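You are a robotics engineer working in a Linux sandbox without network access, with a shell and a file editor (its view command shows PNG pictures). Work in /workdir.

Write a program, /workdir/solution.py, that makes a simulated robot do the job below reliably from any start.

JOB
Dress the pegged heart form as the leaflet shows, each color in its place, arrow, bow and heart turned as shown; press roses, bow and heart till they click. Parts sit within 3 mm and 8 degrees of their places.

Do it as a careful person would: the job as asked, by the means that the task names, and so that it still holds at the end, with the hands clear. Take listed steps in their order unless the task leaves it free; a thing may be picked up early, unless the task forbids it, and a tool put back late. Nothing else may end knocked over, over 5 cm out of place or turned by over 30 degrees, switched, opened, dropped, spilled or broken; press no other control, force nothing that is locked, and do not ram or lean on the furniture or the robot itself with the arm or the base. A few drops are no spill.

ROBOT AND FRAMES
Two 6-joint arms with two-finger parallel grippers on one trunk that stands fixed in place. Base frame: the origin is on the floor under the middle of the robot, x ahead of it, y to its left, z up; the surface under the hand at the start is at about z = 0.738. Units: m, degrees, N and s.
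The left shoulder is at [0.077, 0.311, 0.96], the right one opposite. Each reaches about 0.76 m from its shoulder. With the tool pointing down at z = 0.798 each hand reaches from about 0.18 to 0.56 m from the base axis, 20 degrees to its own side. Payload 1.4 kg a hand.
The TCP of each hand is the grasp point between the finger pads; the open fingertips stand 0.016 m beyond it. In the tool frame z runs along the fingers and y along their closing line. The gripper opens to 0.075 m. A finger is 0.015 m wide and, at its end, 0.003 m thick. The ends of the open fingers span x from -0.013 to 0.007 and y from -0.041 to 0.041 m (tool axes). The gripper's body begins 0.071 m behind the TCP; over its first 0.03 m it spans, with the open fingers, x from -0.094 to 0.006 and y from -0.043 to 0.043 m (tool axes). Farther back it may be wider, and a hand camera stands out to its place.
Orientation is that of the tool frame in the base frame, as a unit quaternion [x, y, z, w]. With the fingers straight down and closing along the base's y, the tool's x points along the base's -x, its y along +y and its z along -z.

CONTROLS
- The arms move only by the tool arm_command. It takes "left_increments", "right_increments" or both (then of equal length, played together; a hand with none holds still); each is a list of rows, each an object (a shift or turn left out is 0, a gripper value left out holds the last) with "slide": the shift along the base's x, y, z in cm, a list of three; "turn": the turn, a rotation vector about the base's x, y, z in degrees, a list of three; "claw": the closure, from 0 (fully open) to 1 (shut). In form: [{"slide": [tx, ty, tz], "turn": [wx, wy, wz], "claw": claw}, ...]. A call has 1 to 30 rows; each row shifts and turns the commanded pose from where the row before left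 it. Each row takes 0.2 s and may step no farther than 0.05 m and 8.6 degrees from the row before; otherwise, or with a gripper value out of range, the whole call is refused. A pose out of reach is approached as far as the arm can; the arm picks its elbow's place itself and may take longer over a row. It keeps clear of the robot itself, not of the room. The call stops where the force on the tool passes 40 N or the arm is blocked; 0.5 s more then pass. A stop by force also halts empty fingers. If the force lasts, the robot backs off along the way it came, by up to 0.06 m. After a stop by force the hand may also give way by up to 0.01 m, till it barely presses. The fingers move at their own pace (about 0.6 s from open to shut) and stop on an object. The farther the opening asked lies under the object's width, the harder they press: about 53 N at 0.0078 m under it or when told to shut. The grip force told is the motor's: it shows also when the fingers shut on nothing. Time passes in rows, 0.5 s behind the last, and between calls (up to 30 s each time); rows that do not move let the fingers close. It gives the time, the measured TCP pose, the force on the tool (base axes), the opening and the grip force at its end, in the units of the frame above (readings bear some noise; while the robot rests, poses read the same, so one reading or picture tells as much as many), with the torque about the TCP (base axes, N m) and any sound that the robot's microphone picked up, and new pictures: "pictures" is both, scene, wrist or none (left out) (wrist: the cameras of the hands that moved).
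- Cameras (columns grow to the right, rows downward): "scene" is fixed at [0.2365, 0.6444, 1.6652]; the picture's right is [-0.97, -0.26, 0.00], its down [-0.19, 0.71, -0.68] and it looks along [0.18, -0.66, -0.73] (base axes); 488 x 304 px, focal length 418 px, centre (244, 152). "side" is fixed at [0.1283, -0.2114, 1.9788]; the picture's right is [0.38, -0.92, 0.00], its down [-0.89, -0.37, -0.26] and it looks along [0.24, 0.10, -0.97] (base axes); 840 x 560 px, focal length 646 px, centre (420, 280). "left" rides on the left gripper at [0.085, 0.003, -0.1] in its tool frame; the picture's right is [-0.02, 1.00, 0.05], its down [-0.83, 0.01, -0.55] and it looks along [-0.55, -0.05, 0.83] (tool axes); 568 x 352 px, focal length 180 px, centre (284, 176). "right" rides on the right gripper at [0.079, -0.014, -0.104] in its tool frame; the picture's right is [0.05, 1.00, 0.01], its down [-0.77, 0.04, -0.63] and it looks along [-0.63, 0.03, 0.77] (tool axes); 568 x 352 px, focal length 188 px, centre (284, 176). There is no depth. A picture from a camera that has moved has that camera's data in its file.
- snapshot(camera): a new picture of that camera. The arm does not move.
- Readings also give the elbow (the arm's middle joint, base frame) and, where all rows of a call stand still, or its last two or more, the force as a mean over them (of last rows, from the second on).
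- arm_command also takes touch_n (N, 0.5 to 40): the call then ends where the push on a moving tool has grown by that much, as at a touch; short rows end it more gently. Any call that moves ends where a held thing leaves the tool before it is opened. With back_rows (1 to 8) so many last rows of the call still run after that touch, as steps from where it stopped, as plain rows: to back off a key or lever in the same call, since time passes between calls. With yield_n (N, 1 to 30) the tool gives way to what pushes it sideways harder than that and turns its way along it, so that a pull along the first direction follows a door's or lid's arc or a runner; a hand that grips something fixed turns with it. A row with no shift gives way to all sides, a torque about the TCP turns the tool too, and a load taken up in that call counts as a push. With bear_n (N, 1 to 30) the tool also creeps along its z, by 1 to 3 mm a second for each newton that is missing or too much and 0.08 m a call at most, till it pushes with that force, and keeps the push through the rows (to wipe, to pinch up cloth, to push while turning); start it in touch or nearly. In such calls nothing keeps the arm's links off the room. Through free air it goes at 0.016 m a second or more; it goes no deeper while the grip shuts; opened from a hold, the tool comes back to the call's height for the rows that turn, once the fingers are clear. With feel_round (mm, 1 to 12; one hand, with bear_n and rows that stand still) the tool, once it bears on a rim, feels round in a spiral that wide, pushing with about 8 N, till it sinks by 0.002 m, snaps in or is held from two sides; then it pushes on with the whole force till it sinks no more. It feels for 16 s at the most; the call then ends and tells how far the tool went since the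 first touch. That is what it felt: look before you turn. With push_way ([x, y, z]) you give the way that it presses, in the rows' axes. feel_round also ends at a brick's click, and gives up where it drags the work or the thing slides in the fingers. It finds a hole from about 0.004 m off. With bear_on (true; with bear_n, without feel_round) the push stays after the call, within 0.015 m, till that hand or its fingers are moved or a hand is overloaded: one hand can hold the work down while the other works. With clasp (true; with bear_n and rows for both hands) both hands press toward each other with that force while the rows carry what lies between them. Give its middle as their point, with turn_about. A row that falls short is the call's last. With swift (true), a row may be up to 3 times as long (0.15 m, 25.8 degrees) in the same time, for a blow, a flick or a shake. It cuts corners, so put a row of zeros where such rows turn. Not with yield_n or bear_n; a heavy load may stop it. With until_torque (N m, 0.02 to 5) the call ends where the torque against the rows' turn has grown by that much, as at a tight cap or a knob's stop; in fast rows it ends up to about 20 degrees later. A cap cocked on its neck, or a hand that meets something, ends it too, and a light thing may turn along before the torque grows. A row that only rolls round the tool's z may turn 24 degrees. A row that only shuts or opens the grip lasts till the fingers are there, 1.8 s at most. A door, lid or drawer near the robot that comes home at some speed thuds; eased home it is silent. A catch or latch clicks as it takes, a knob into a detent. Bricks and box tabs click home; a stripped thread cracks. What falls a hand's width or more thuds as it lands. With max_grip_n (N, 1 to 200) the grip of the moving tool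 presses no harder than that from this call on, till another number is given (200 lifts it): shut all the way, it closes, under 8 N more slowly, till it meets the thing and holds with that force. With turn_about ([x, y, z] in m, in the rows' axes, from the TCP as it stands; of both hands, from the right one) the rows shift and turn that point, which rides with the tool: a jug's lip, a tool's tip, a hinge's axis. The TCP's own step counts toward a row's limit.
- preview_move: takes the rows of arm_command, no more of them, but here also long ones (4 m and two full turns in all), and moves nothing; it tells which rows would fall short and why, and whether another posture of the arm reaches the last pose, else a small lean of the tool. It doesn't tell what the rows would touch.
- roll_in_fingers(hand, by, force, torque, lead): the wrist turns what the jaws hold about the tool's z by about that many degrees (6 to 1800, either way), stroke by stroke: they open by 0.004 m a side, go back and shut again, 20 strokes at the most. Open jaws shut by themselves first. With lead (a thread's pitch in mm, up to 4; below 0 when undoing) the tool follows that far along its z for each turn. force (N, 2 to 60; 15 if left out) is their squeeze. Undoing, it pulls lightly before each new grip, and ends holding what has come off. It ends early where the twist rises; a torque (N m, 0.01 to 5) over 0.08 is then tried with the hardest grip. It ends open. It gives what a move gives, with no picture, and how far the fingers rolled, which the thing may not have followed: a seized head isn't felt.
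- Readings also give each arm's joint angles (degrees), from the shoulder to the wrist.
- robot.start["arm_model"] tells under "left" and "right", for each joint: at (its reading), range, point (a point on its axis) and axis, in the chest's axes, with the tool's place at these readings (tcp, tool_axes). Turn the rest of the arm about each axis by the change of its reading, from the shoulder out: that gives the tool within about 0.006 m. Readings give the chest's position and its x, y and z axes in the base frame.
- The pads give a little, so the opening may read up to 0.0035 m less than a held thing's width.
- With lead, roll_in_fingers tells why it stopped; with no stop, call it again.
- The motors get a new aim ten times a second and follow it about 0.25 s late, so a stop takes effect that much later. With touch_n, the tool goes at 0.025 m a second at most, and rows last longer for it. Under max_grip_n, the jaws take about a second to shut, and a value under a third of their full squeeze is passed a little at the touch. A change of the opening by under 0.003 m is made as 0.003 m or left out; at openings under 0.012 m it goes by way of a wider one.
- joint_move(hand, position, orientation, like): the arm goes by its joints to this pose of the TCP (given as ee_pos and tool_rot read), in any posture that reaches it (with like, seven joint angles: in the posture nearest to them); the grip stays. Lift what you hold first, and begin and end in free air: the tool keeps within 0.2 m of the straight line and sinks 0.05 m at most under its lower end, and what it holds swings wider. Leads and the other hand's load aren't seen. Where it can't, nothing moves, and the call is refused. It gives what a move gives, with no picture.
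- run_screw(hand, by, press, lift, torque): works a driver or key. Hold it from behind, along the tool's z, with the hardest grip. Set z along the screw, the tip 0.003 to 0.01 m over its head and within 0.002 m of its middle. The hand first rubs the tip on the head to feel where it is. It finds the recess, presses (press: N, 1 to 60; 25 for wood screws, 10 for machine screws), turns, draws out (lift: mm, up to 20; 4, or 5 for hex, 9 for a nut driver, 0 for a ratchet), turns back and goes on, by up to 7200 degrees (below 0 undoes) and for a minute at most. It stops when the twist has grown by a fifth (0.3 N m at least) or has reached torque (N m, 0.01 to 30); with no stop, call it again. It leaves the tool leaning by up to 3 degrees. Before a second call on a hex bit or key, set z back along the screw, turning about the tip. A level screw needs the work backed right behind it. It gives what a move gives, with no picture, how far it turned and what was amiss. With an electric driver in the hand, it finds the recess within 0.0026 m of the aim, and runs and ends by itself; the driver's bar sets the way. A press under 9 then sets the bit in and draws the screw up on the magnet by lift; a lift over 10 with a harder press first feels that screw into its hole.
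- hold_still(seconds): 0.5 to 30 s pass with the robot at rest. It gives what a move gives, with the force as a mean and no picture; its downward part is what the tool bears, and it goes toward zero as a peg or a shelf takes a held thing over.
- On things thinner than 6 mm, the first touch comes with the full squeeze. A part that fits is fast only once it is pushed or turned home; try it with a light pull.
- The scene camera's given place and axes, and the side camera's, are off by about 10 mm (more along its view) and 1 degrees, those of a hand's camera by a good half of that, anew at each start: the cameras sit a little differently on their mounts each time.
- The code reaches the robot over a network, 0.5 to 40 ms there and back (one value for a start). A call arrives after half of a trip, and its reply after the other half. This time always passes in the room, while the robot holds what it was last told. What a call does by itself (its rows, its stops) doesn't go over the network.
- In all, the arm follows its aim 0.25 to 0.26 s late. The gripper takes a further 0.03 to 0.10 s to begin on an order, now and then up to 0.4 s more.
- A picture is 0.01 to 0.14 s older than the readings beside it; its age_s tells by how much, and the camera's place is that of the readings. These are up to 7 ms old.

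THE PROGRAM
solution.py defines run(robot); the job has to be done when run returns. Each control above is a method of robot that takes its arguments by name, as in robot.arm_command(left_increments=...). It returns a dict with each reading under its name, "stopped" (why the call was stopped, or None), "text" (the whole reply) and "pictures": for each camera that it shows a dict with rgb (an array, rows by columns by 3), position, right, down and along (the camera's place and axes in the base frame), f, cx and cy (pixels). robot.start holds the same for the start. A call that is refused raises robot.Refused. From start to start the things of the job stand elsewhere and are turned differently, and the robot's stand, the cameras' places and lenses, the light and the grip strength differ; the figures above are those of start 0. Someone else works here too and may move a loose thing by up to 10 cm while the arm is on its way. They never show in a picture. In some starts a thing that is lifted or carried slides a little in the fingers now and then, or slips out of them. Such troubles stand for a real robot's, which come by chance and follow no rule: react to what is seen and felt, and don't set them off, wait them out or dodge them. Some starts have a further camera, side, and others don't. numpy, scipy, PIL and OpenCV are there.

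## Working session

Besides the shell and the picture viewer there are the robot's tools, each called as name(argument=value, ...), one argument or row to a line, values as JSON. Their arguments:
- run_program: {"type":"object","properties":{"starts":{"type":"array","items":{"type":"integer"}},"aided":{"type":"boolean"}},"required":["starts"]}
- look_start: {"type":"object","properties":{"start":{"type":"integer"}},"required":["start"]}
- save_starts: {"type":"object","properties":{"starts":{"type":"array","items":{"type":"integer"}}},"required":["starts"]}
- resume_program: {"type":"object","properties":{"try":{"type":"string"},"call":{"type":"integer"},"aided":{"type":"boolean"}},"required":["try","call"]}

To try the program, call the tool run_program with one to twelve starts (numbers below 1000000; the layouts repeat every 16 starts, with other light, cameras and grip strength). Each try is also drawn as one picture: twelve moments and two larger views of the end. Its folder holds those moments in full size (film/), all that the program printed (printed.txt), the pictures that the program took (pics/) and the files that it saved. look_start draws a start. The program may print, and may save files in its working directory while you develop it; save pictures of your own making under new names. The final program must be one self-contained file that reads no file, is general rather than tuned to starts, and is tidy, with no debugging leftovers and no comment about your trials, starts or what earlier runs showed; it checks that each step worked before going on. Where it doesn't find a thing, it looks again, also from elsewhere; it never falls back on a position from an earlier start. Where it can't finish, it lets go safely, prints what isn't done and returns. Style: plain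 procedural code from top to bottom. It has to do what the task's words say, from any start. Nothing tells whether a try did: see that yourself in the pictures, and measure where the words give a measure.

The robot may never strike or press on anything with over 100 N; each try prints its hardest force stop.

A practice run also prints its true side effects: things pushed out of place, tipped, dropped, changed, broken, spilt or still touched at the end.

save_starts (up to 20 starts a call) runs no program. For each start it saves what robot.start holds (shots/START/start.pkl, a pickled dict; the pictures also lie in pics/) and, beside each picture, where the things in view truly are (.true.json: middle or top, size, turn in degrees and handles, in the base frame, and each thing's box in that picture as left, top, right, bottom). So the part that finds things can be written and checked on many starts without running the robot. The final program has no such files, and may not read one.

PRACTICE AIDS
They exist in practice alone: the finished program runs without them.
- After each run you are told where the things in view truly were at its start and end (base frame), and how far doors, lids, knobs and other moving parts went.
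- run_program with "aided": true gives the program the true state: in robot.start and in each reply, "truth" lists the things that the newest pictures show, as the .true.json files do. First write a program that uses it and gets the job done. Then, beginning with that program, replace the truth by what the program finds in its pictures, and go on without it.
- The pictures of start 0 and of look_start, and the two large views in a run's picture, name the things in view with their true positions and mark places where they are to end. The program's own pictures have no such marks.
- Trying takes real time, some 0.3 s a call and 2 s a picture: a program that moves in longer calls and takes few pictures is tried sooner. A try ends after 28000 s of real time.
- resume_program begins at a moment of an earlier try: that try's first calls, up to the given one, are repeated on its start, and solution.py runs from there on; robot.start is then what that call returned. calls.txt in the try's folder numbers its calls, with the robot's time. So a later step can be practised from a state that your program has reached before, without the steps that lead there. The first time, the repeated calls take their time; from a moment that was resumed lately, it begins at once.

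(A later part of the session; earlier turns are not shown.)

```bash
cd /workdir && cat src/25_space* src/60_plan*
```

```text
# ---------------------------------------------------------------- keeping clear

def tool_turn(yaw, tilt=0.0, bank=0.0):
    """The hand pointing down and facing the yaw, with its fingers tilted ahead and banked sideways."""
    return spin(2, yaw) @ spin(0, bank) @ spin(1, -tilt) @ DOWN


def bearing(arm, point):
    return np.arctan2(point[1] - arm["base"][1], point[0] - arm["base"][0])


def block(pose, half_sizes, radius=0.0):
    """An obstacle: a box, widened by a radius along its x and y."""
    return np.r_[inv(pose)[:3].ravel(), half_sizes, radius]


def blocks_of(kind, pose, scale):
    blocks = []
    for a, b, radius, bottom, top in BULK[kind]:
        run, size = np.subtract(b, a), scale * MM
        middle = frame(np.r_[a + run / 2, (bottom + top) / 2] * size, spin(2, np.arctan2(run[1], run[0])))
        blocks.append(block(pose @ middle, np.array([norm(run), 0, top - bottom]) * size / 2, radius * size))
    return blocks


def gaps_to(blocks, balls):
    """For each block, its distance from the nearest ball (x, y, z, radius)."""
    blocks = np.asarray(blocks)
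    local = blocks[:, :12].reshape(-1, 3, 4) @ np.c_[balls[:, :3], np.ones(len(balls))].T
    x, y, z = (np.abs(local) - blocks[:, 12:15, None]).transpose(1, 0, 2)
    flat = np.hypot(x.clip(0), y.clip(0)) + np.maximum(x, y).clip(None, 0) - blocks[:, 15:]
    return (np.hypot(flat.clip(0), z.clip(0)) + np.maximum(flat, z).clip(None, 0) - balls[:, 3]).min(1)


def finger_balls():
    z = np.array([16, 8, 0, -8, -16, -26, -36, -46, -56, -70])
    thick, back = np.interp(-z, [-16, 6, 16, 51, 56], [3, 5, 7, 22, 24]), np.interp(-z, [-16, 31, 65], [-8, -45, -68])
    edge = np.interp(-z, [31, 72], [3, 24])
    corners = [(8 + 0 * z, 0 * z), (8 + 0 * z, thick), (back, 0 * z), (back, edge), (4 + back / 2, (thick + edge) / 2)]
    return np.vstack([np.c_[x, y, z, 0 * z] for x, y in corners]) * MM


FINGER = finger_balls()
PALM = np.array([[x, y, -91, 20] for x in (-14, -44, -74) for y in (-34, 0, 34)]
                + [[-44, 0, -130, 32], [-44, 0, -166, 45], [20, 0, -112, 12], [50, 0, -108, 12]]) * MM


def arm_balls(arm, joints, width):
    """The arm and its hand as balls."""
    pose = true_pose(arm, joints)
    finger = FINGER + [0, width / 2, 0, 0]
    hand = np.vstack([finger, finger * [1, -1, 1, 1], PALM, np.r_[arm["mount"][:3, 3], 20 * MM]])
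    _, shoulder, elbow, wrist = chain(arm, joints)[1][:4]
    limbs = np.vstack([np.linspace(shoulder, elbow, 5)[3:], np.linspace(elbow, wrist, 5)[1:]])
    return np.vstack([np.c_[carry(pose, hand[:, :3]), hand[:, 3]], np.c_[limbs, np.full(len(limbs), 50 * MM)]])


def part_balls(kind, pose, scale):
    """Points on a part's surface."""
    points = np.vstack([layers(circle(radius, centre, 8), bottom, top) for a, b, radius, bottom, top in BULK[kind]
                        for centre in np.linspace(a, b, 1 + int(norm(np.subtract(a, b)) / 20))])
    return np.c_[carry(pose, points * scale * MM), np.zeros(len(points))]


def other_arm(world, arm):
    return world["arms"]["left" if arm["name"] == "right" else "right"]


def obstacles(world, arm, apart_from=()):
    """All that an arm has to keep clear of."""
    other = other_arm(world, arm)
    chest = (arm["base"] + other["base"]) / 2
    blocks = [block(frame([0, 0, world["table"] - 0.5]), [2, 2, 0.5]),
              block(frame(chest - [0.06, 0, 0.13]), [PLATE_FRONT + 6 * MM, 0.441, 0.042]),
              block(frame(chest - [0.06, 0, 0]), [0, 0, 1], 0.04)] + world["furniture"]
    blocks += [block(frame(each["base"] - [0, 0, 0.03]), [0, 0, 0.08], 0.05) for each in (arm, other)]
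    if not any(thing is other for thing in apart_from):
        balls = arm_balls(other, other["joints"], other["width"])[2 * len(FINGER):]
        blocks += [block(frame(ball[:3]), [0, 0, ball[3]], ball[3]) for ball in balls]
        blocks.append(block(other["pose"] @ frame([-0.02, 0, -0.028]), [0.03, 0.055, 0.044]))
    if "scale" in world:
        blocks += blocks_of("form", world["form"], world["scale"])
    for part in world["parts"]:
        if part is not arm["load"] and not any(part is thing for thing in apart_from):
            blocks += blocks_of(part["kind"], part["pose"], world["scale"])
    return np.array(blocks)


def clearance(world, arm, blocks, joints, width):
    balls = arm_balls(arm, joints, width)
    if arm["load"]:
        balls = np.vstack([balls, part_balls(arm["load"]["kind"], true_pose(arm, joints) @ arm["grip"], world["scale"])])
    return gaps_to(blocks, balls).min()


def stance_path(arm, stances):
    """Joint readings, a row apart, along straight lines between stances."""
    path = []
    for a, b in zip(stances, stances[1:]):
        rows = max(np.hypot((b[0] - a[0]) * (max(a[1], b[1]) + 0.05), norm(b[1:3] - a[1:3])) / 0.04,
                   (abs(b[0] - a[0] + b[5] - a[5]) + norm(b[3:5] - a[3:5])) / (7.5 * DEG))
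        for share in np.linspace(0, 1, int(np.ceil(rows)) + 1)[1:]:
            stance = a + (b - a) * share
            stance[1] = min(stance[1], np.sqrt(max(0.5155 ** 2 - stance[2] ** 2, 0)))
            path.append(joints_of(stance))
    return path


def travel(world, arm, goal, width=None, rest=1, **options):
    """Takes the hand through free air to a pose: directly, or else up, across and down."""
    reset_aim(arm)
    blocks, span = obstacles(world, arm), max(arm["width"], width or 0)
    ends = [stance_of(arm, chain(arm, joints)[0]) for joints in (arm["joints"], readings_for(arm, goal))]
    heights = [pose[2, 3] - world["table"] for pose in (arm["pose"], goal)]
    best = None
    for height, reach in ((0, 1), (0.14, 1), (0.19, 1), (0.19, 0.3), (0.25, 0.25), (0.32, 0.22)):
        above = [end + np.eye(6)[2] * max(height - now, 0) for end, now in zip(ends, heights)]
        drawn_in = [np.r_[end[0], min(end[1], reach), end[2:]] for end in above]
        across = stance_path(arm, [above[0], drawn_in[0], drawn_in[1], above[1]])
        path = stance_path(arm, [ends[0], above[0]]) + across + stance_path(arm, [above[1], ends[1]])
        checks = [joints_of(above[0])] + across
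        checks += [(a + b) / 2 for a, b in zip(checks, checks[1:])]
        room = min(clearance(world, arm, blocks, joints, span) for joints in checks)
        if best is None or room > best[0] + 2 * MM:
            best = room, path
        if room > 0.022:
            break
    if best[0] < 0:
        raise RuntimeError("the arm's way is not free")
    path = [arm["joints"]] + best[1]
    if len(path) > 1:
        path.insert(-1, 0.3 * path[-2] + 0.7 * path[-1])
        path.insert(1, 0.6 * path[0] + 0.4 * path[1])
    follow(arm, path[1:] or path, rest, width=width, **options)


def park(world, arm):
    point = arm["base"] + [0.19, 0.2 * arm["side"], 0.03]
    if norm(arm["pose"][:3, 3] - point) > 0.04:
        travel(world, arm, frame(point, tool_turn(bearing(arm, point))), rest=0)


# ---------------------------------------------------------------- choosing grasps

# Ways to grip the flat parts: the point between the fingers (mm), the fingertips' height, the hand's heading
# in the part's frame, the part's width there, and a cost.
GRIPS = {"heart": [((0, 0), 4, 0, 45, 5), ((-6.2, 3.3), 4, 44.4, 44, 0), ((6.2, 3.3), 4, -44.4, 44, 0),
                   ((0, 9), 4, 90, 51, 0.8)],
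         "bow": [((0, 0), 6.5, 0, 21, 0), ((0, 0), 6.5, 15, 21, 0.4), ((0, 0), 6.5, -15, 21, 0.4),
                 ((0, -8), 5, 90, 68.5, 1.5), ((24.7, -3.5), 6, -32, 20, 2.5), ((-24.7, -3.5), 6, 32, 20, 2.5)],
         "arrow": [((x, 0), 3.5, 0, 16.4, 0) for x in (0, 25, -25, 45, -45, 65, -65)]}
BANKS = {"heart": (0,), "bow": (0, 15, -15, 20, -20), "arrow": (0, 9, -9)}    # banked, the hand reaches farther


def grasps(world, arm, kind, pose):
    """Tool poses that hold a part which lies so, each with the part's width there and a cost."""
    size = world["scale"] * MM
    if kind != "rose":
        for ((x, y), tip, yaw, width, cost), back, tilt, bank in itertools.product(
                GRIPS[kind], (0, 180), np.arange(-20, 46, 5) * DEG, np.array(BANKS[kind]) * DEG):
            height = tip * MM + 7 * MM * abs(np.sin(tilt)) + width * size / 2 * abs(bank)
            turn = tool_turn((yaw + back) * DEG, tilt, bank)
            if width * size < OPENING - 4 * MM:
                middle = [x * size, y * size, height] + tool_turn((yaw + back) * DEG, 0, bank)[:, 2] * -15 * MM * np.cos(tilt)
                yield pose @ frame(middle, turn), width * size, cost + ((tilt / DEG - 5) / 30) ** 2 + abs(bank / DEG) / 1.5
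        return
    point = carry(pose, UP * BLOOM_HEIGHT * size)
    ground = part_balls("rose", pose, world["scale"])[:, 2].min()
    if np.sin(lean(pose)) < 0.2:
        yaws = bearing(arm, point) + np.arange(-105, 106, 15) * DEG
    else:
        yaws = np.arctan2(pose[1, 2], pose[0, 2]) + np.array([0, np.pi])
    for yaw, tilt in itertools.product(yaws, [-45, -38, -30, *range(-20, 46, 5), 48]):
        tool = frame(point, tool_turn(yaw, tilt * DEG))
        sunk = ground + 4 * MM - carry(tool, FINGER[:, :3])[:, 2].min()
        back = max(sunk / np.cos(tilt * DEG), 6 * MM if tilt > 40 else 0)
        yield tool @ frame([0, 0, -back]), BLOOM_WIDTH * size, 0


def opening_for(width):
    return min(width + 12 * MM, OPENING)


def best_opening(world, arm, part, tool, width):
    """The opening that leaves the fingers the most room, both inside and outside."""
    blocks, joints = obstacles(world, arm, (part, *world["arms"].values())), readings_for(arm, tool)

    def crowding(opening):
        gaps = np.r_[(opening - width) / 2, gaps_to(blocks, arm_balls(arm, joints, opening)[:2 * len(FINGER)])]
        return np.exp(-gaps / (4 * MM)).sum() + 2 * opening
    return min(np.linspace(opening_for(width), OPENING, 12), key=crowding)


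def withdrawn(tool, height):
    """The tool pose lifted, and if it is close to the robot's base plate, also moved away from that."""
    return frame([height * (tool[0, 3] < PLATE_FRONT + 0.035), 0, height]) @ tool


def awkwardness(arm, blocks, tool, width):
    """The cost of coming down to a tool pose; infinite where the arm can't."""
    joints = readings_for(arm, tool)
    room = np.minimum(joints - LOWEST, HIGHEST - joints) - np.array([2, 2, 2, 4, 4, 4]) * DEG
    if room.min() < 0:
        return np.inf
    balls = arm_balls(arm, joints, opening_for(width))
    gaps = gaps_to(blocks, balls)
    near, lifts = blocks[gaps < 0.06], [(withdrawn(tool, height) - tool)[:, 3] for height in (0.012, 0.025, 0.04)]
    if gaps.min() < 1 * MM or min(gaps_to(near, balls + lift).min() for lift in lifts) < 1 * MM:
        return np.inf
    # A stretched elbow counts most, as the arm then can't be steered finely.
    return (3 * np.exp(-gaps / (4 * MM)).sum() + np.exp(-room / (10 * DEG)) @ [1, 1, 12, 1, 1, 1]
            + 0.3 * (joints[5] / (90 * DEG)) ** 2 + (joints[4] / (40 * DEG)) ** 2)


def holds(world, arm, part, pose):
    """The ways for an arm to pick up a part that lies so, cheapest first: cost, tool pose, width."""
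    blocks, best = obstacles(world, arm, (part, *world["arms"].values())), {}
    for index, (tool, width, cost) in enumerate(grasps(world, arm, part["kind"], pose)):
        cost += awkwardness(arm, blocks, tool, width)
        key = tuple(np.round(pose[:3, 2] @ tool[:3, :3] * 20)) if part["kind"] == "rose" else index
        if cost < best.get(key, (np.inf,))[0]:
            best[key] = cost, tool, width
    return sorted(best.values(), key=lambda hold: hold[0])


def setting(arm, blocks, kind, grip, width, target):
    """The best way to bring a held part to a target: the cost, and the part's pose, which for a rose may be turned."""
    targets = [target]
    if kind == "rose":
        ahead = heading(target @ inv(grip)) + np.pi
        targets = [nudged(target, np.r_[0, 0, 0, 0, 0, bearing(arm, target[:3, 3]) - ahead + turn])
                   for turn in np.arange(-105, 106, 15) * DEG]
    return min(((awkwardness(arm, blocks, each @ inv(grip), width), each) for each in targets), key=lambda way: way[0])


def slant_of(grip):
    """The hand's tilt at which a rose that it holds so is upright."""
    return np.arctan2(-grip[0, 2], -grip[2, 2])


def grip_on(kind, tool, pose):
    """How a part that lies so will sit in the fingers; a flat one turns its sides square to them."""
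    grip = inv(tool) @ pose
    if kind in ("rose", "bow"):
        return grip
    pivot = frame(10 * MM * UP)
    return pivot @ frame([0, 0, 0], rotation_of(np.cross(grip[:3, 2], unit(grip[:3, 2] * [1, 0, 1])))) @ inv(pivot) @ grip


def direct_move(world, part, pose, target):
    """The best way for one arm to take a part from a pose to its place, or None."""
    moves = []
    for arm in world["arms"].values() if lean(pose) < 15 * DEG else ():
        blocks = obstacles(world, arm, (part, *world["arms"].values()))
        for cost, tool, width in holds(world, arm, part, pose):
            grip = grip_on(part["kind"], tool, pose)
            if part["kind"] == "rose":
                # The camera has to see the socket under the bloom.
                slant = slant_of(grip) / DEG
                cost += ((slant - 22) / (18 if slant > 22 else 10)) ** 2 if 3 < slant < 50 else np.inf
            if part["kind"] == "arrow":
                # The camera should look down on the nearer hole.
                cost += ((grip[0, 3] + 0.045) / 0.04) ** 2
            if cost < min([move["cost"] for move in moves], default=np.inf):
                extra, goal = setting(arm, blocks, part["kind"], grip, width, target)
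                if extra < np.inf:
                    moves.append(dict(cost=cost + extra, arm=arm, part=part, hold=inv(pose) @ tool, width=width, goal=goal))
    return min(moves, key=lambda move: move["cost"], default=None)


def free_spots(world, part):
    """Level poses on the board or the table with room round them for this part, in random order."""
    kind, chance = part["kind"], world["chance"]
    blocks = obstacles(world, world["arms"]["left"], (part, *world["arms"].values()))[1:]
    low, high = world["board outline"].min(0) - 0.12, world["board outline"].max(0) + 0.12
    for _ in range(4000):
        pose = resting(world, kind, np.r_[chance.uniform(low, high), 0], spin(2, chance.uniform(0, 2 * np.pi)))
        balls = part_balls(kind, pose, world["scale"])
        rim = cv2.convexHull(np.float32(balls[:, :2]))[:, 0]
        depths = np.array([depth_in(world["board outline"], point) for point in rim])
        if ((depths.min() > 0.012 or depths.max() < -0.012) and gaps_to(blocks, balls).min() > 0.022
                and min(depth_in(world["table outline"], point) for point in rim) > 0.05):
            yield pose


def laying(world, arm, blocks, part, grip, width, spot):
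    """The best way to set a held part down at a spot: the cost, its pose when let go, and that in which it will lie.

    A rose is set upright; one that is upset is turned far enough to tip onto its side."""
    if part["kind"] != "rose":
        return awkwardness(arm, blocks, spot @ inv(grip), width), spot, spot
    upset, slant, ways = lean(part["pose"]) > 115 * DEG, slant_of(grip), [(np.inf, spot, spot)]
    tilts = np.sign(slant) * np.array([48, 42, 36, 30]) * DEG if upset else [slant - np.clip(slant, -6 * DEG, 6 * DEG)]
    for tilt, turn in itertools.product(tilts, np.arange(-100, 101, 25) * DEG):
        pose = resting(world, "rose", spot[:3, 3], tool_turn(bearing(arm, spot[:3, 3]) + turn, tilt) @ grip[:3, :3])
        if lean(pose) < 103 * DEG:
            cost = awkwardness(arm, blocks, raised(pose, 2 * MM) @ inv(grip), width) + (lean(pose) / (80 * DEG)) ** 6
            tipped = spin(2, np.arctan2(pose[1, 2], pose[0, 2])) @ spin(1, 62 * DEG)
            ways.append((cost, pose, resting(world, "rose", spot[:3, 3], tipped) if upset else spot))
    return min(ways, key=lambda way: way[0])


def onward_cost(world, part, pose, target):
    """How hard it will be to go on with a part that lies so."""
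    if lean(pose) > 15 * DEG:
        return min([cost + (slant_of(inv(tool) @ pose) / (30 * DEG)) ** 2 for arm in world["arms"].values()
                    for cost, tool, _ in holds(world, arm, part, pose)], default=np.inf)
    move = direct_move(world, part, pose, target)
    if move:
        return move["cost"]
    off = between(pose, target)
    return 30 + 30 * norm(off[:3]) + 10 * abs(off[5]) * (part["kind"] != "rose")


def relay_move(world, part, target):
    """The best way to put a part down where it can be taken better, or None."""
    pose, takings, moves = part["pose"], [], []
    for arm in world["arms"].values():
        blocks = obstacles(world, arm, (part, *world["arms"].values()))
        takings += [(cost, arm, blocks, tool, width) for cost, tool, width in holds(world, arm, part, pose)[:25]]
    for spot in itertools.islice(free_spots(world, part), 250 if takings else 0):
        best = dict(cost=np.inf)
        for cost, arm, blocks, tool, width in sorted(takings, key=lambda taking: taking[0]):
            if cost + 1 < best["cost"] and norm((spot[:3, 3] - arm["base"])[:2]) < 0.66:
                extra, goal, rest = laying(world, arm, blocks, part, grip_on(part["kind"], tool, pose), width, spot)
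                if cost + extra < best["cost"]:
                    best = dict(cost=cost + extra, arm=arm, part=part, hold=inv(pose) @ tool, width=width, goal=goal, rest=rest)
        least = min([move["cost"] for move in moves], default=np.inf)
        if best["cost"] < np.inf:
            best["cost"] += 2 * norm(spot[:3, 3] - part["pose"][:3, 3])
            best["cost"] += onward_cost(world, part, best["rest"], target) if best["cost"] < least else 0
            moves.append(best)
        if len(moves) > 20 and least < 25:
            break
    return min([move for move in moves if move["cost"] < np.inf], key=lambda move: move["cost"], default=None)


def place_of(world, spot):
    return frame(np.array(spot[:3]) * world["scale"] * MM, spin(2, spot[3]))
```

```bash
cd /workdir && cat src/70_handle* src/80_job*
```

```text
# ---------------------------------------------------------------- handling

PLAY = {"rose": (0.5, 0.01), "heart": (0.7, 6), "bow": (0.7, 6), "arrow": (0.7, 3)}    # likely pitch and yaw in the fingers


def sight_part(world, view, part, reach):
    """Measures a lying part afresh. Tells whether it still lies there."""
    view, spread = unhidden(world, view, part), np.r_[reach / 2, reach / 2, 2.5 * MM, LYING[part["kind"]][3:5], 5 * DEG]
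    rough, agreement, _ = fit_colours(world, part["name"], part["pose"], [view], reach, np.diag(spread[:3]))
    pose, share = max((fit_part(world, part["kind"], start, [view], spread, (4, 2.5, 1.5), frame(start[:3, 3]))
                       for start in (part["pose"], rough)), key=lambda fit: fit[1])
    note("sight", show(between(part["pose"], rough))[:3], agreement, show(between(part["pose"], pose))[[0, 1, 2, 5]], share)  #D
    shot(world, view, [(part["kind"], pose)], "sight")  #D
    if agreement < 0.15 or (part["kind"] != "rose" and share < 0.5):
        return False
    part["pose"] = pose if share > 0.3 and lean(pose) < 15 * DEG else rough
    return True


def vanished(world, view):
    """The loose parts in whose places the picture shows bare ground."""
    masks = [cover(view, [carry(part["pose"], corners) for _, corners in pieces_of(world, part["kind"])]) * view["free"]
             for part in loose_parts(world)]
    return [part for part, mask in zip(loose_parts(world), masks)
            if best_views([view], middle_of(world, part["name"], part["pose"]), 1)
            and (material(view, "ground") * mask).sum() > 0.8 * mask.sum() + 30]


def check_grip(world, arm, fresh=False):
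    """Measures how the part sits in the fingers, when it is freshly gripped or has slid.

    Gives the picture, and whether the part was seen well in it."""
    view, part = look(arm), arm["load"]
    if arm["width"] < 8 * MM:
        raise RuntimeError("the " + part["name"] + " has left the fingers")
    upward, seen = arm["pose"][2, :3], in_hand(view)
    ahead = unit(np.cross([0, 1, 0], upward))
    pivot = frame([0, 0, 0], np.array([ahead, np.cross(upward, ahead), upward]).T)
    spread = np.array([3 * MM, 3 * MM, 2 * MM, 0.01 * DEG, *np.multiply(PLAY[part["kind"]], DEG)])
    rough, agreement, _ = fit_colours(world, part["name"], arm["grip"], [seen], 0.012, (pivot[:3, :3] * spread[:3]).T)
    grip, share = max((fit_part(world, part["kind"], start, [seen], spread, (4, 2.5, 1.5), pivot)
                       for start in (arm["grip"], rough)), key=lambda fit: fit[1])
    slide = norm(project(seen, ends_of(world, part, grip)) - project(seen, ends_of(world, part, arm["grip"])), axis=1).max()
    note("grip", show(between(inv(pivot) @ arm["grip"], inv(pivot) @ rough))[:3], agreement, show(between(inv(pivot) @ arm["grip"], inv(pivot) @ grip)), share, "slide", slide, arm["width"], true_tilt(world, part))  #D
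    if fresh or slide > 1.5:
        arm["grip"], part["pose"] = grip, arm["pose"] @ grip
    return view, agreement > 0.1 and (part["kind"] == "rose" or share > 0.4)


def pick(world, move):
    """Picks a part up. Tells whether it lay as expected; if not, it has been looked for again."""
    arm, part = move["arm"], move["part"]
    park(world, other_arm(world, arm))
    tool, lever = part["pose"] @ move["hold"], LEVERS[part["kind"]] / 3
    travel(world, arm, withdrawn(tool, 0.05), best_opening(world, arm, part, tool, move["width"]), 2, picture=True)
    # Where the open fingers barely fit round the part, they halt over it to take aim.
    halt = 0.017 * (move["width"] > OPENING - 0.012)
    for height, reach in ((0.025, 0.016), (halt, 0.008), (None, 0.006)):
        view = look(arm)
        gone = vanished(world, view) if sight_part(world, view, part, reach) else [part]
        if gone:
            note("GONE", [each["name"] for each in gone])  #D
            look_again(world, gone)
            return False
        tool = part["pose"] @ move["hold"]
        if height is not None:
            glide(arm, withdrawn(tool, height), 0.007, rest=2, picture=True)
    note("down", show(between(tool, arm["pose"])))  #D
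    if halt:
        steer(arm, np.eye(4), raised(tool, halt), lever, 0.8 * MM)
    steer(arm, np.eye(4), tool, lever, (3 if part["kind"] == "rose" else 1.6) * MM)
    stay(arm, 4, width=0, picture=True)
    if abs(arm["width"] + MM - move["width"]) > 7 * MM:
        note("width", arm["width"], move["width"])  #D
        raise RuntimeError("the fingers did not close on the " + part["name"])
    arm.update(load=part, grip=grip_on(part["kind"], arm["pose"], part["pose"]), origin=part["pose"], clicks=0)
    check_grip(world, arm, fresh=True)
    glide(arm, withdrawn(arm["pose"], 0.04), rest=0)
    return True


def locate_place(world, view, place):
    """Where this picture shows a place on the form, which may have been pushed a little."""
    form, share = fit_work(world, view, world["form"], world["form"] @ place)
    for radius in (7 * MM, 14 * MM):
        if share < 0.6:
            starts = [frame(shift) @ world["form"] for shift in layers(circle(radius, count=8), 0)]
            form, share = max([fit_work(world, view, start, start @ place) for start in starts] + [(form, share)],
                              key=lambda fit: fit[1])
    note("form", show(between(world["form"] @ place, form @ place)), share)  #D
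    if share < 0.4:
        raise RuntimeError("the form is not where it was")
    move_form(world, nudged(world["form"], between(world["form"], form) * [1, 1, 0, 0, 0, 1]))
    return form @ place


def feel_for_peg(arm, drop):
    """Lets the part down by the shoulder, then feels round till it sinks onto its peg."""
    point, shoulder = (arm["pose"] @ arm["grip"])[:3, 3], np.eye(6)[1]
    start = np.where(shoulder, arm["joints"] + friction(arm, arm["joints"]), arm["aim"])
    command(arm, np.linspace(start, start - shoulder * drop / motion_matrix(arm, arm["joints"], point)[2, 1], 6))
    note("lowered", ((arm["pose"] @ arm["grip"])[:3, 3] - point) / MM, drop, arm["force"])  #D
    point = (arm["pose"] @ arm["grip"])[:3, 3]  #D
    play(arm, [{}] * 3, bear_n=14, feel_round=10, push_way=[0, 0, -1])
    note("felt", ((arm["pose"] @ arm["grip"])[:3, 3] - point) / MM, arm["clicks"])  #D
    reset_aim(arm)


def press(arm, forces):
    """Pushes the held part straight down, harder and harder, till it clicks. Tells whether it did."""
    joints = arm["joints"]
    give = motion_matrix(arm, joints, (arm["pose"] @ arm["grip"])[:3, 3])[2] / STIFFNESS
    for force in forces:
        command(arm, [(arm["aim"] + joints - force * give) / 2] + [joints - force * give] * 3)
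        if arm["clicks"] > 0:
            break
    note("pressed", force, arm["force"], arm["clicks"] > 0)  #D
    command(arm, np.linspace(arm["aim"], joints, 4)[1:])
    return arm["clicks"] > 0


def seat(world, move):
    """Puts the held part on its peg and presses it home."""
    arm, part, size = move["arm"], move["part"], world["scale"] * MM
    place = inv(world["form"]) @ move["goal"]
    travel(world, arm, raised(move["goal"] @ inv(arm["grip"]), 0.045), rest=2, picture=True)
    view, clear = check_grip(world, arm)
    if not clear:
        raise RuntimeError("the " + part["name"] + " sits askew in the fingers")
    goal = locate_place(world, view, place)
    for attempt in range(8):
        glide(arm, raised(goal @ inv(arm["grip"]), 0.018), 0.007, picture=True)
        goal = locate_place(world, check_grip(world, arm)[0], place)
        # Under a push a rose creeps away from the arm, so it starts a little short. Later attempts start at random.
        short = unit((arm["base"] - goal[:3, 3]) * [1, 1, 0]) * (0.7 * MM if part["kind"] == "rose" else 0)
        top = frame(short + np.r_[world["chance"].normal(0, 0.7 * MM * (attempt > 1), 2), PEG_TOP * size]) @ goal
        note("before", show(between(goal, part["pose"])))  #D
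        steer(arm, arm["grip"], top, LEVERS[part["kind"]], 0.5 * MM, 6 * MM)
        feel_for_peg(arm, part["pose"][2, 3] - top[2, 3] + 6 * MM)
        if arm["clicks"] > 0:
            return
        view = check_grip(world, arm)[0]
        goal = locate_place(world, view, place)
        note("LOWERED", attempt, show(between(goal, part["pose"])), arm["force"])  #D
        shot(world, view, [(part["kind"], part["pose"]), ("peg", goal)], "low")  #D
        misses = ends_of(world, part, part["pose"]) - ends_of(world, part, goal)
        if misses[:, 2].max() > 4.5 * MM:
            # It rests on the peg's top, which tells how far from the camera it is.
            ray = unit(part["pose"][:3, 3] - view["camera"][:3, 3])
            part["pose"][:3, 3] += ray * np.clip(0.7 * (PEG_TOP * size - misses[:, 2].max()) / ray[2], -3 * MM, 3 * MM)
            arm["grip"] = inv(arm["pose"]) @ part["pose"]
        elif norm(misses[:, :2].mean(0)) < 3 * MM and (part["kind"] == "arrow" or press(arm, (15, 20, 26, 32))):
            return
    raise RuntimeError("the " + part["name"] + " does not go home")


def let_go(world, arm):
    part, arm["load"] = arm["load"], None
    stay(arm, 3, width=best_opening(world, arm, part, arm["pose"], arm["width"]))
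    glide(arm, withdrawn(arm["pose"], 0.05), picture=True)


def set_down(world, arm, goal, rest):
    """Lets the held part go at a pose on the board or the table, and sees whether it comes to rest as expected."""
    part, tool = arm["load"], goal @ inv(arm["grip"])
    travel(world, arm, withdrawn(tool, 0.04), rest=2, picture=True)
    check_grip(world, arm)
    for step in (0.007, 0.003):
        gap = part_balls(part["kind"], part["pose"], world["scale"])[:, 2].min() - ground_height(world, tool[:3, 3])
        if gap > 2 * MM:
            glide(arm, frame([*tool[:2, 3], arm["pose"][2, 3] - gap], tool[:3, :3]), step, rest=1)
    note("set down", show(between(goal, part["pose"])), arm["force"])  #D
    let_go(world, arm)
    part["pose"] = rest
    if lean(part["pose"]) > 15 * DEG or not sight_part(world, look(arm), part, 0.016):
        look_again(world, [part])


# ---------------------------------------------------------------- the job

def is_done(world, step):
    return any(part.get("step") == step for part in world["parts"])


def relay(world, move):
    note("===== relay", describe(move), move["goal"][:2, 3] * 100, lean(move["goal"]) / DEG)  #D
    if pick(world, move):
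        set_down(world, move["arm"], move["goal"], move["rest"])


def make_way(world, parts, target):
    """Brings one of these parts to where it can be taken better, or else clears a neighbour away."""
    neighbours = [each for each in loose_parts(world) if each["name"] != parts[0]["name"]
                  and norm(each["pose"][:3, 3] - parts[0]["pose"][:3, 3]) < 0.11]
    for part in parts + sorted(neighbours, key=lambda each: norm(each["pose"][:3, 3] - parts[0]["pose"][:3, 3])):
        if move := relay_move(world, part, target):
            return relay(world, move)
    raise RuntimeError("no way to take the " + parts[0]["name"])


def work_on(world, step):
    """Does the next thing that a step of the leaflet needs."""
    name, place = step[0], place_of(world, step[1])
    parts, target = [part for part in loose_parts(world) if part["name"] == name], world["form"] @ place
    if not parts:
        raise RuntimeError("no " + name + " in sight")
    doubtful = [part for part in parts if lean(part["pose"]) > 15 * DEG and not part.get("seen close")]
    move = min(filter(None, (direct_move(world, part, part["pose"], target) for part in parts)),
               key=lambda move: move["cost"], default=None)
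    move and note("=====", describe(move))  #D
    if move is None and doubtful:
        look_again(world, doubtful[:1])
    elif move is None:
        make_way(world, parts, target)
    elif move["cost"] > 7 and (easier := relay_move(world, move["part"], target)) and easier["cost"] + 3 < move["cost"]:
        relay(world, easier)
    elif pick(world, move):
        seat(world, move)
        move["part"].update(step=step, place=place)
        let_go(world, move["arm"])
        move["part"]["pose"] = world["form"] @ place
        if is_astray(world, [look(move["arm"])], move["part"]):
            raise RuntimeError("the " + name + " is not seen in its place")


def free_hands(world):
    """Puts down what a hand still holds, and lifts the hands clear."""
    for arm in world["arms"].values():
        part = arm["load"]
        if part and "place" not in part and arm["width"] > 8 * MM and not arm["clicks"]:
            glide(arm, raised(arm["pose"], 0.04))
            set_down(world, arm, arm["origin"], arm["origin"])
        if arm["load"] or arm["pose"][2, 3] < world["table"] + 0.09:
            let_go(world, arm)


def do_step(world, step):
    """Works on a step, taking stock after every mishap. Tells whether it got done."""
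    for _ in range(16):
        try:
            if world["shaken"]:
                free_hands(world)
                take_stock(world)
                world["shaken"] = False
            if is_done(world, step):
                return True
            save_world(world)  #D
            work_on(world, step)
        except world["mishaps"] as mishap:
            print("Trying again:", mishap)
            note("MISHAP", mishap)  #D
            world["shaken"] = True
    return False


def explore(world):
    """Measures the arms and finds form, board, leaflet and parts."""
    views = get_bearings(world)
    map_room(world, views)
    find_parts(world, views)


def dress_form(world):
    """Takes the leaflet's steps in their order and then looks the work over; what is amiss is done again."""
    for _ in range(2):
        if not all(do_step(world, step) for step in STEPS):
            return
        middle = world["form"][:3, 3]
        views = study(world, nearest_arm(world, middle), middle, 0.05, 5)
        forget(world, [part for part in world["parts"] if "place" in part and is_astray(world, views, part)])
        if all(is_done(world, step) for step in STEPS):
            return
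        world["shaken"] = True


def attempt(world, action, *arguments):
    """Tries an action up to three times. Tells whether it went through."""
    for _ in range(3):
        try:
            action(world, *arguments)
            return True
        except world["mishaps"] as mishap:
            print("Held up:", mishap)
    return False


def run(robot):
    robot = wrap_robot(robot)  #D
    world = dict(arms={name: new_arm(robot, name) for name in ("left", "right")}, furniture=[], parts=[],
                 form=frame([0, 0, TABLE_HEIGHT + 0.028]), table=TABLE_HEIGHT + 0.04, shaken=False,
                 chance=np.random.default_rng(1), mishaps=(RuntimeError, robot.Refused))
    if attempt(world, explore):
        attempt(world, dress_form)
        attempt(world, free_hands)
    for arm in world["arms"].values():
        attempt(world, park, arm)
    undone = [step[0] for step in STEPS if not is_done(world, step)]
    print("Not done: " + ", ".join(undone) if undone else "The form is dressed.")
```

```bash
cd /workdir && cat src/50_parts* src/55_find*
```

```text
# ---------------------------------------------------------------- finding the parts

FLAT = np.array([8 * MM, 8 * MM, 0.3 * MM, 0.1 * DEG, 0.1 * DEG, 10 * DEG])
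LYING = {"rose": FLAT, "heart": FLAT, "bow": FLAT, "arrow": FLAT + [0, 0, 0.5 * MM, 0, 0.3 * DEG, 0]}
LEVERS = {"rose": 0.0, "heart": 0.02, "bow": 0.02, "arrow": 0.116}    # how far out a part's heading matters


def pieces_of(world, kind):
    return [(name, corners * world["scale"] * MM) for name, corners in SHAPES[kind]]


def middle_of(world, name, pose):
    return carry(pose, np.vstack([corners for _, corners in pieces_of(world, name.split()[-1])]).mean(0))


def in_hand(view):
    """The view as seen from the tool frame."""
    return dict(view, camera=inv(view["tool"]) @ view["camera"])


def outline_of(view, pieces, pose, kind):
    """A part's outline; that of a bloom counts for little, as its petals are uneven."""
    return [(name, points, normals * (0.15 if (kind, name) == ("rose", "pale") else 1))
            for name, points, normals in silhouette(view, pieces, pose)]


def fit_part(world, kind, pose, views, spread, reaches, pivot=None):
    """Lays a part's outline on pictures. Gives its pose, and the share of the outline that fits."""
    pieces = pieces_of(world, kind)
    pose, _, fitting, tried = fit_edges(views, lambda view, placed: outline_of(view, pieces, placed, kind), pose,
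                                        pose if pivot is None else pivot, spread, reaches)
    return pose, fitting / tried


def overlay(world, view, name, pose, reach):
    """Slides a part's colours over a picture. Gives the best shift (pixels), the area that agrees there less that
    which doesn't, the area in view, and the whole area."""
    eye = view["camera"][:3, 3]
    pieces = [({"dark green": 2, "dark": 3}.get(edge, 1), carry(pose, corners))
              for edge, corners in pieces_of(world, name.split()[-1])]
    pixels = np.clip(project(view, np.vstack([corners for _, corners in pieces])), -100, 800)
    low, size = np.floor(pixels.min(0)), np.int32(np.ptp(pixels, axis=0)) + 2
    labels = np.zeros(size[::-1], np.uint8)
    for label, corners in sorted(pieces, key=lambda piece: (piece[0] == 3, -norm(piece[1].mean(0) - eye))):
        hull = cv2.convexHull(np.int32(np.round(np.clip(project(view, corners) - low, -2000, 2000) * 8)))
        cv2.fillConvexPoly(labels, hull, label, shift=3)
    way = middle_of(world, name, pose) - eye
    reach = int(np.ceil(reach * view["f"] / norm(way)))
    window = np.dstack(np.meshgrid(*(np.arange(-reach, length + reach) for length in size))) + low
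    free = sample(view["free"], window)
    colour, socket, ground = (material(view, shown, window) for shown in (MATERIALS[name], "socket", "ground"))
    gains = sum(cv2.matchTemplate(agreement * free, np.float32(labels == label), cv2.TM_CCORR)
                for label, agreement in ((1, 2 * colour - 1 - socket), (2, 3 * socket - ground), (3, 6 - 16 * colour)))
    areas = np.array([gains.max(), free[reach:-reach, reach:-reach][labels > 0].sum(), (labels > 0).sum()])
    shift = np.argwhere(gains >= areas[0] - 0.02 * areas[1]).mean(0)[::-1] - reach
    return shift, *(areas * (way @ view["camera"][:3, 2]) ** 3 / norm(way) / view["f"] ** 2)


def fit_colours(world, name, pose, views, reach, ways=np.diag([0.05, 0.05, 0])):
    """Shifts a part along three ways, each as long as it is likely, till its colours lie on the pictures.

    Gives its pose, how well they agree (from -1 to 1), and the mean area by which they do."""
    middle, matches = middle_of(world, name, pose), []
    for view in views:
        shift, gain, seen, whole = overlay(world, view, name, pose, reach)
        if seen > 0.2 * whole > 0:
            matches.append((view, project(view, middle) + shift, gain, seen))
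    if not matches:
        return pose, -1.0, 0.0

    def misses(x):
        return np.concatenate([(project(view, middle + x @ ways) - pixel) * max(gain / seen, 0.1)
                               for view, pixel, gain, seen in matches])
    change = robust_step(misses, np.zeros(3), np.ones(3), 1.0)[0]
    gain, seen = np.mean([match[2:] for match in matches], 0)
    return frame(pose[:3, 3] + change @ ways, pose[:3, :3]), gain / seen, gain


def hidden_by(world, view, parts, margin=2):
    """The view with these parts masked out."""
    pieces = [carry(part["pose"], corners) for part in parts for _, corners in pieces_of(world, part["kind"])]
    return dict(view, free=view["free"] * ~cover(view, pieces, margin))


def ends_of(world, part, pose):
    return carry(pose, np.array([[-1, 0, 0], [1, 0, 0]]) * LEVERS[part["kind"]] * world["scale"])


def unhidden(world, view, part):
    """The view without the parts that stand in front of this one, or that look like it."""
    def distance(each):
        return norm(each["pose"][:2, 3] - view["camera"][:2, 3])
    return hidden_by(world, view, [each for each in world["parts"] if each is not part and each["kind"] != "arrow" and (
        distance(each) < distance(part) or MATERIALS[each["name"]] == MATERIALS[part["name"]])], 1)


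def fit_work(world, view, pose, pivot):
    """Lays the form, with its bare pegs and the parts that are on it, on a picture."""
    mounted, size = [part for part in world["parts"] if "place" in part], world["scale"] * MM
    pieces = [("dark green", layers(circle(PEG_RADIUS - 0.1, peg, 10), 0, 8.2) * size) for peg in PEGS]
    pieces += [("bloom" if (part["kind"], name) == ("rose", "pale") else name, carry(part["place"], corners))
               for part in mounted for name, corners in pieces_of(world, part["kind"])]

    def edges(view, placed):
        free = np.float32(~cover(view, [carry(placed, corners) for _, corners in pieces], 3))
        outlines = [outline for outline in silhouette(view, pieces, placed, 3.0) if outline[0] != "bloom"]
        for name, points, normals in form_outline(view, placed, world["scale"]):
            seen = sample(free, project(view, carry(placed, points))[:, None])[:, 0] > 0.9
            outlines.append((name, points[seen], normals[seen]))
        return outlines
    view = hidden_by(world, view, [part for part in world["parts"] if "place" not in part], 4)
    pose, _, fitting, tried = fit_edges([view], edges, pose, pivot, np.repeat([4 * MM, 0.7 * DEG], 3), (7, 4, 2, 1.5))
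    return pose, fitting / max(tried, 50)



# ---------------------------------------------------------------- searching the table

CELL, CORNER, CELLS = 2.5 * MM, np.array([-0.05, -1.05]), (420, 760)


def top_view(views, names, height):
    """Maps of materials on a level plane, blended from all pictures; steep and near ones count most."""
    sums = np.zeros((len(names) + 1, *CELLS[::-1]), np.float32)
    for view in views:
        size = view["free"].shape[::-1]
        lens = np.array([[view["f"], 0, view["centre"][0]], [0, view["f"], view["centre"][1]], [0, 0, 1]])
        warp = lens @ inv(view["camera"])[:3] @ [[CELL, 0, CORNER[0]], [0, CELL, CORNER[1]], [0, 0, height], [0, 0, 1]]
        steep = -unit(rays(view, np.dstack(np.meshgrid(*np.linspace(0, size, 30).T))))[..., 2]
        weight = view["free"] * cv2.resize(np.float32((steep - 0.3).clip(0) ** 2 / (view["camera"][2, 3] - height)), size)
        sums += [cv2.warpPerspective(image, warp, CELLS, flags=cv2.INTER_LINEAR | cv2.WARP_INVERSE_MAP)
                 for image in [weight] + [weight * material(view, name) for name in names]]
    return sums[1:] / (sums[0] + 0.01)


def footprint(outlines, corner=CORNER, cells=CELLS, margin=0.0):
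    """Mask of convex outlines, seen from above."""
    mask = np.ones(cells[::-1], np.uint8)
    for outline in outlines:
        cv2.fillConvexPoly(mask, cv2.convexHull(np.int32(np.round((outline[:, :2] - corner) / CELL * 8))), 0, shift=3)
    return cv2.distanceTransform(mask, cv2.DIST_L2, 3) <= margin / CELL


def match_outline(image, outlines, yaws, gap, rim):
    """For each cell, how much more the image shows inside a shape than in a rim round it, and at which yaw."""
    half = int((norm(np.vstack(outlines)[:, :2], axis=1).max() + gap + rim) / CELL) + 1
    scores, turns = np.full(image.shape, -1.0, np.float32), np.zeros(image.shape)
    for yaw in yaws:
        inside, near, far = (footprint([outline @ spin(2, yaw).T for outline in outlines], -half * CELL,
                                       (2 * half + 1,) * 2, margin) for margin in (0, gap, gap + rim))
        score = cv2.filter2D(image, -1, np.float32(inside / inside.sum() - (far ^ near) / (far ^ near).sum()))
        turns[score > scores] = yaw
        scores = np.maximum(score, scores)
    return scores, turns


def peaks(scores, turns, count, apart):
    """The best matches that lie apart from each other: score and pose on the floor."""
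    for _ in range(count):
        _, score, _, cell = cv2.minMaxLoc(scores)
        yield score, frame([*(CORNER + np.array(cell) * CELL), 0], spin(2, turns[cell[::-1]]))
        cv2.circle(scores, cell, int(apart / CELL), -1, -1)


def form_footprint(world, margin):
    return footprint([carry(world["form"], layers(band_line(HALF_BAND)[0], 0) * world["scale"] * MM)], margin=margin)


def region_round_form(world, image):
    """The convex outline of the area that a map shows round the form."""
    area, form = cv2.morphologyEx(np.uint8(image > 0.5), cv2.MORPH_OPEN, np.ones((5, 5))), form_footprint(world, 0)
    labels = cv2.connectedComponents(cv2.dilate(area | form, np.ones((15, 15))))[1]
    cells = np.argwhere(area * (labels == labels[form][0]))[:, ::-1]
    return cv2.convexHull(np.float32(cells * CELL + CORNER))[:, 0]


def map_room(world, views):
    """Finds the outlines of board and table, and the leaflet, which leans back behind the form."""
    board, ground = top_view(views, ["board"], world["board"])[0], top_view(views, ["ground"], world["table"])[0]
    world["board outline"] = cv2.boxPoints(cv2.minAreaRect(region_round_form(world, board)))
    world["table outline"] = region_round_form(world, ground)
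    foot, yaws = box((-LEAFLET_WIDTH / 2, LEAFLET_WIDTH / 2), (0, 0.03), (0,)), np.arange(-40, 41, 2) * DEG
    scores, turns = match_outline(np.where(form_footprint(world, 0.015), 0, 1 - ground), [foot],
                                  heading(world["form"]) + yaws, 0, 0.02)
    scores *= footprint([carry(world["form"], box((-0.3, 0.3), (0.1, 0.4), (0,)))])
    world["leaflet"] = raised(next(peaks(scores, turns, 1, 0))[1], world["table"])
    middle = world["leaflet"] @ frame([0, 0, 0], spin(0, -LEAFLET_LEAN)) @ frame([0, 0.1, LEAFLET_HEIGHT / 2])
    world["furniture"] = [block(middle, [LEAFLET_WIDTH / 2 + 0.015, 0.1, LEAFLET_HEIGHT / 2])]


def ground_height(world, point):
    if gaps_to(blocks_of("form", world["form"], world["scale"]), np.r_[point[:2], world["board"] + MM, 0][None]).min() < 0:
        return world["form"][2, 3]
    return world["board" if depth_in(world["board outline"], point) > 0 else "table"]


def resting(world, kind, point, rotation):
    """The pose of a part that touches the ground, with its middle, or a rose with its bloom, over a point."""
    if kind == "arrow":
        return arrow_at_rest(world, frame(point, spin(2, heading(rotation))))
    lowest = min((corners @ rotation[2]).min() for _, corners in pieces_of(world, kind))
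    foot = point - rotation[:, 2] * MIDDLES[kind] * world["scale"] * MM
    return frame([*foot[:2], ground_height(world, point) - lowest], rotation)


def arrow_at_rest(world, pose):
    """Sinks the arrow till its middle is lowest; across the board's edge it comes to lie aslant."""
    outline = np.vstack([corners for _, corners in pieces_of(world, "arrow")[:-2]]) * [1, 1, 0]
    heights = [ground_height(world, point) for point in carry(pose, outline)]
    slope_x, slope_y, height = linprog(UP, -(outline + UP), np.negative(heights), bounds=(None, None)).x
    return frame([*pose[:2, 3], height], pose[:3, :3] @ rotation_of([slope_y, -slope_x, 0]))


def best_views(views, point, count):
    """The nearest pictures that show a point freely."""
    def distance(view):
        return norm(view["camera"][:3, 3] - point)
    around = layers(circle(0.02, count=6), 0) + point
    views = sorted((view for view in views if sample(view["free"], project(view, around)[:, None]).mean() > 0.8), key=distance)
    return [view for view in views[:count] if distance(view) < distance(views[0]) + 0.22]


def settle_rose(world, name, point, views):
    """Tells from pictures how the rose near a point lies: upright, on its bloom, or on its side."""
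    def tried(point, yaw, tilt, reach):
        pose = resting(world, "rose", point, spin(2, yaw * DEG) @ spin(1, tilt * DEG))
        pose, _, gain = fit_colours(world, name, pose, views, reach)
        score = gain / (0.8 * BLOOM_WIDTH * size) ** 2 - ROSE_TILTS[tilt]
        return dict(score=score, yaw=yaw, tilt=tilt, pose=pose, point=carry(pose, UP * BLOOM_HEIGHT * size))

    def best(ways):
        return max(ways, key=lambda way: way["score"])
    size = world["scale"] * MM
    rough = [best(tried(point, yaw, tilt, 0.015) for yaw in (range(0, 360, 45) if tilt % 180 else [0]))
             for tilt in ROSE_TILTS]
    fine = [best(tried(way["point"], way["yaw"] + turn, way["tilt"], 0.003)
                 for turn in (range(-24, 25, 8) if way["tilt"] % 180 else [0]))
            for way in rough if way["score"] > best(rough)["score"] - 0.15]
    note("rose", [(w["tilt"], round(w["score"], 2)) for w in rough + fine])  #D
    return best(fine)["pose"]


def candidates(world, views, name):
    """Poses at which the pictures show a loose part that looks like this one, the surest first."""
    kind, size = name.split()[-1], world["scale"] * MM
    views = [hidden_by(world, view, world["parts"], 1) for view in views]
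    if kind == "rose":
        images = [top_view(views, [MATERIALS[name], "socket"], world["board"] + height * size) for height in (6, 22)]
        images = [np.maximum(bloom, socket * ramp(cv2.blur(bloom, (15, 15)), 0.15, 0.35)) for bloom, socket in images]
        scores, turns = np.max([match_outline(image, [layers(circle(18), 0) * size], [0], 0.008, 0.01)
                                for image in images], 0)
    else:
        shown, step = {"arrow": ("white", 2), "bow": ("teal", 10), "heart": ("scarlet", 10)}[kind]
        scores, turns = match_outline(top_view(views, [shown], world["board"] + 9 * size)[0],
                                      [corners for _, corners in pieces_of(world, kind)],
                                      np.arange(0, 180 if kind == "arrow" else 360, step) * DEG, 0.003, 0.01)
    taken = [carry(part["pose"], corners) for part in world["parts"] for _, corners in pieces_of(world, part["kind"])]
    taken.append(carry(world["leaflet"], box((-LEAFLET_WIDTH / 2, LEAFLET_WIDTH / 2), (0.005, 0.5), (0,))))
    scores *= (footprint([world["table outline"]], margin=0.01) & footprint([world["board outline"]], margin=0.3)
               & ~footprint(taken, margin=0.005))
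    found = [dict(kind=kind, pose=resting(world, kind, pose[:3, 3], pose[:3, :3]))
             for score, pose in peaks(scores, turns, 12 if kind == "rose" else 3, 0.034) if score > 0.25]
    for guess in found:
        pose = guess["pose"]
        seen = best_views(views, middle_of(world, name, pose), 6)
        if kind == "rose":
            seen = [hidden_by(world, view, [other for other in found if other is not guess], 0) for view in seen]
            pose = settle_rose(world, name, pose[:3, 3], seen)
        else:
            pose, _ = max((fit_part(world, kind, pose @ frame([0, 0, 0], spin(2, turn * DEG)), seen, LYING[kind],
                                    (6, 4, 2, 1.5)) for turn in range(0, 360, 180 if kind == "arrow" else 30)),
                          key=lambda fit: fit[1])
            pose = resting(world, kind, pose[:3, 3], spin(2, heading(pose)))
        agreement = fit_colours(world, name, pose, seen, 0.003)[1]
        note("found", name, pose[:3, 3] * 100, round(heading(pose) / DEG), round(lean(pose) / DEG), agreement)  #D
        if agreement > 0.1:
            yield pose


def pinkness(world, views, pose):
    """The share of a pale bloom that is pink."""
    bloom = carry(pose, pieces_of(world, "rose")[1][1])
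    masks = [(view, cover(view, [bloom]) * view["free"]) for view in best_views(views, bloom.mean(0), 5)]
    return np.median([(material(view, "pink") * mask).sum() / (1 + (material(view, "pale") * mask).sum())
                      for view, mask in masks])


def loose_parts(world):
    return [part for part in world["parts"] if "place" not in part]


def forget(world, parts):
    world["parts"] = [part for part in world["parts"] if not any(part is each for each in parts)]


def lacking(world, name):
    return sum(step[0] == name for step in STEPS) - sum(part["name"] == name for part in world["parts"])


def find_parts(world, views):
    """Finds the parts whose whereabouts are not known."""
    for names in (["arrow"], ["bow"], ["heart"], ["red rose"], ["cream rose", "pink rose"]):
        poses = candidates(world, views, names[0])
        while any(lacking(world, name) for name in names) and (pose := next(poses, None)) is not None:
            name = names[int(len(names) > 1 and pinkness(world, views, pose) > 0.3)]
            len(names) > 1 and note("pinkness", pinkness(world, views, pose))  #D
            if lacking(world, name):
                world["parts"].append(dict(name=name, kind=name.split()[-1], pose=pose))


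def look_again(world, parts):
    """Searches for these parts anew, from close by where the first of them was."""
    point = middle_of(world, parts[0]["name"], parts[0]["pose"])
    views = study(world, nearest_arm(world, point), point, 0.02, 4)
    forget(world, parts)
    known = len(world["parts"])
    find_parts(world, views)
    for part in world["parts"][known:]:
        part["seen close"] = norm(part["pose"][:3, 3] - point) < 0.06


def find_form_again(world, views):
    """Corrects the form's pose, in case that it was moved."""
    size = world["scale"] * MM
    leaves = [layers(circle(1) * [14, 7] @ spin(2, slant * DEG)[:2, :2].T + [x, y], 0) * size for x, y, slant in LEAVES]
    scores, turns = match_outline(top_view(views, ["socket"], world["form"][2, 3])[0], leaves,
                                  heading(world["form"]) + np.arange(-45, 46, 1.5) * DEG, 0.003, 0.006)
    scores *= footprint([world["form"][None, :3, 3]], margin=0.15)
    score, pose = next(peaks(scores, turns, 1, 0))
    change = between(world["form"], raised(pose, world["form"][2, 3]))
    note("form again", score, show(change))  #D
    if score > 0.15 and (norm(change[:3]) > 5 * MM or abs(change[5]) > 2 * DEG):
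        move_form(world, nudged(world["form"], change))


def move_form(world, pose):
    world["form"] = pose
    for part in world["parts"]:
        if "place" in part:
            part["pose"] = pose @ part["place"]


def is_astray(world, views, part):
    """Whether the pictures show that a mounted part is not in its place, or the arrow not on both its pegs."""
    views, misses = best_views(views, middle_of(world, part["name"], part["pose"]), 4), []
    for view in views if part["kind"] == "arrow" else ():
        others = dict(world, parts=[each if each is not part else dict(kind="arrow", pose=part["pose"]) for each in world["parts"]])
        goal = fit_work(others, view, world["form"], part["pose"])[0] @ part["place"]
        pose = fit_part(world, "arrow", goal, [unhidden(world, view, part)], FLAT, (7, 4, 2, 1.5))[0]
        misses.append(norm(ends_of(world, part, pose) - ends_of(world, part, goal), axis=1).max())
    agreement = fit_colours(world, part["name"], part["pose"], views, 0.006)[1]
    note("mounted", part["name"], len(views), np.array(misses) / MM, agreement)  #D
    return bool(views) and (agreement < -0.1 or np.median(misses or [0]) > 4 * MM)


def take_stock(world):
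    """Looks over the whole table and finds the form and all loose parts anew."""
    views = survey(world)
    find_form_again(world, views)
    forget(world, loose_parts(world))
    forget(world, [part for part in world["parts"] if is_astray(world, views, part)])
    find_parts(world, views)
```

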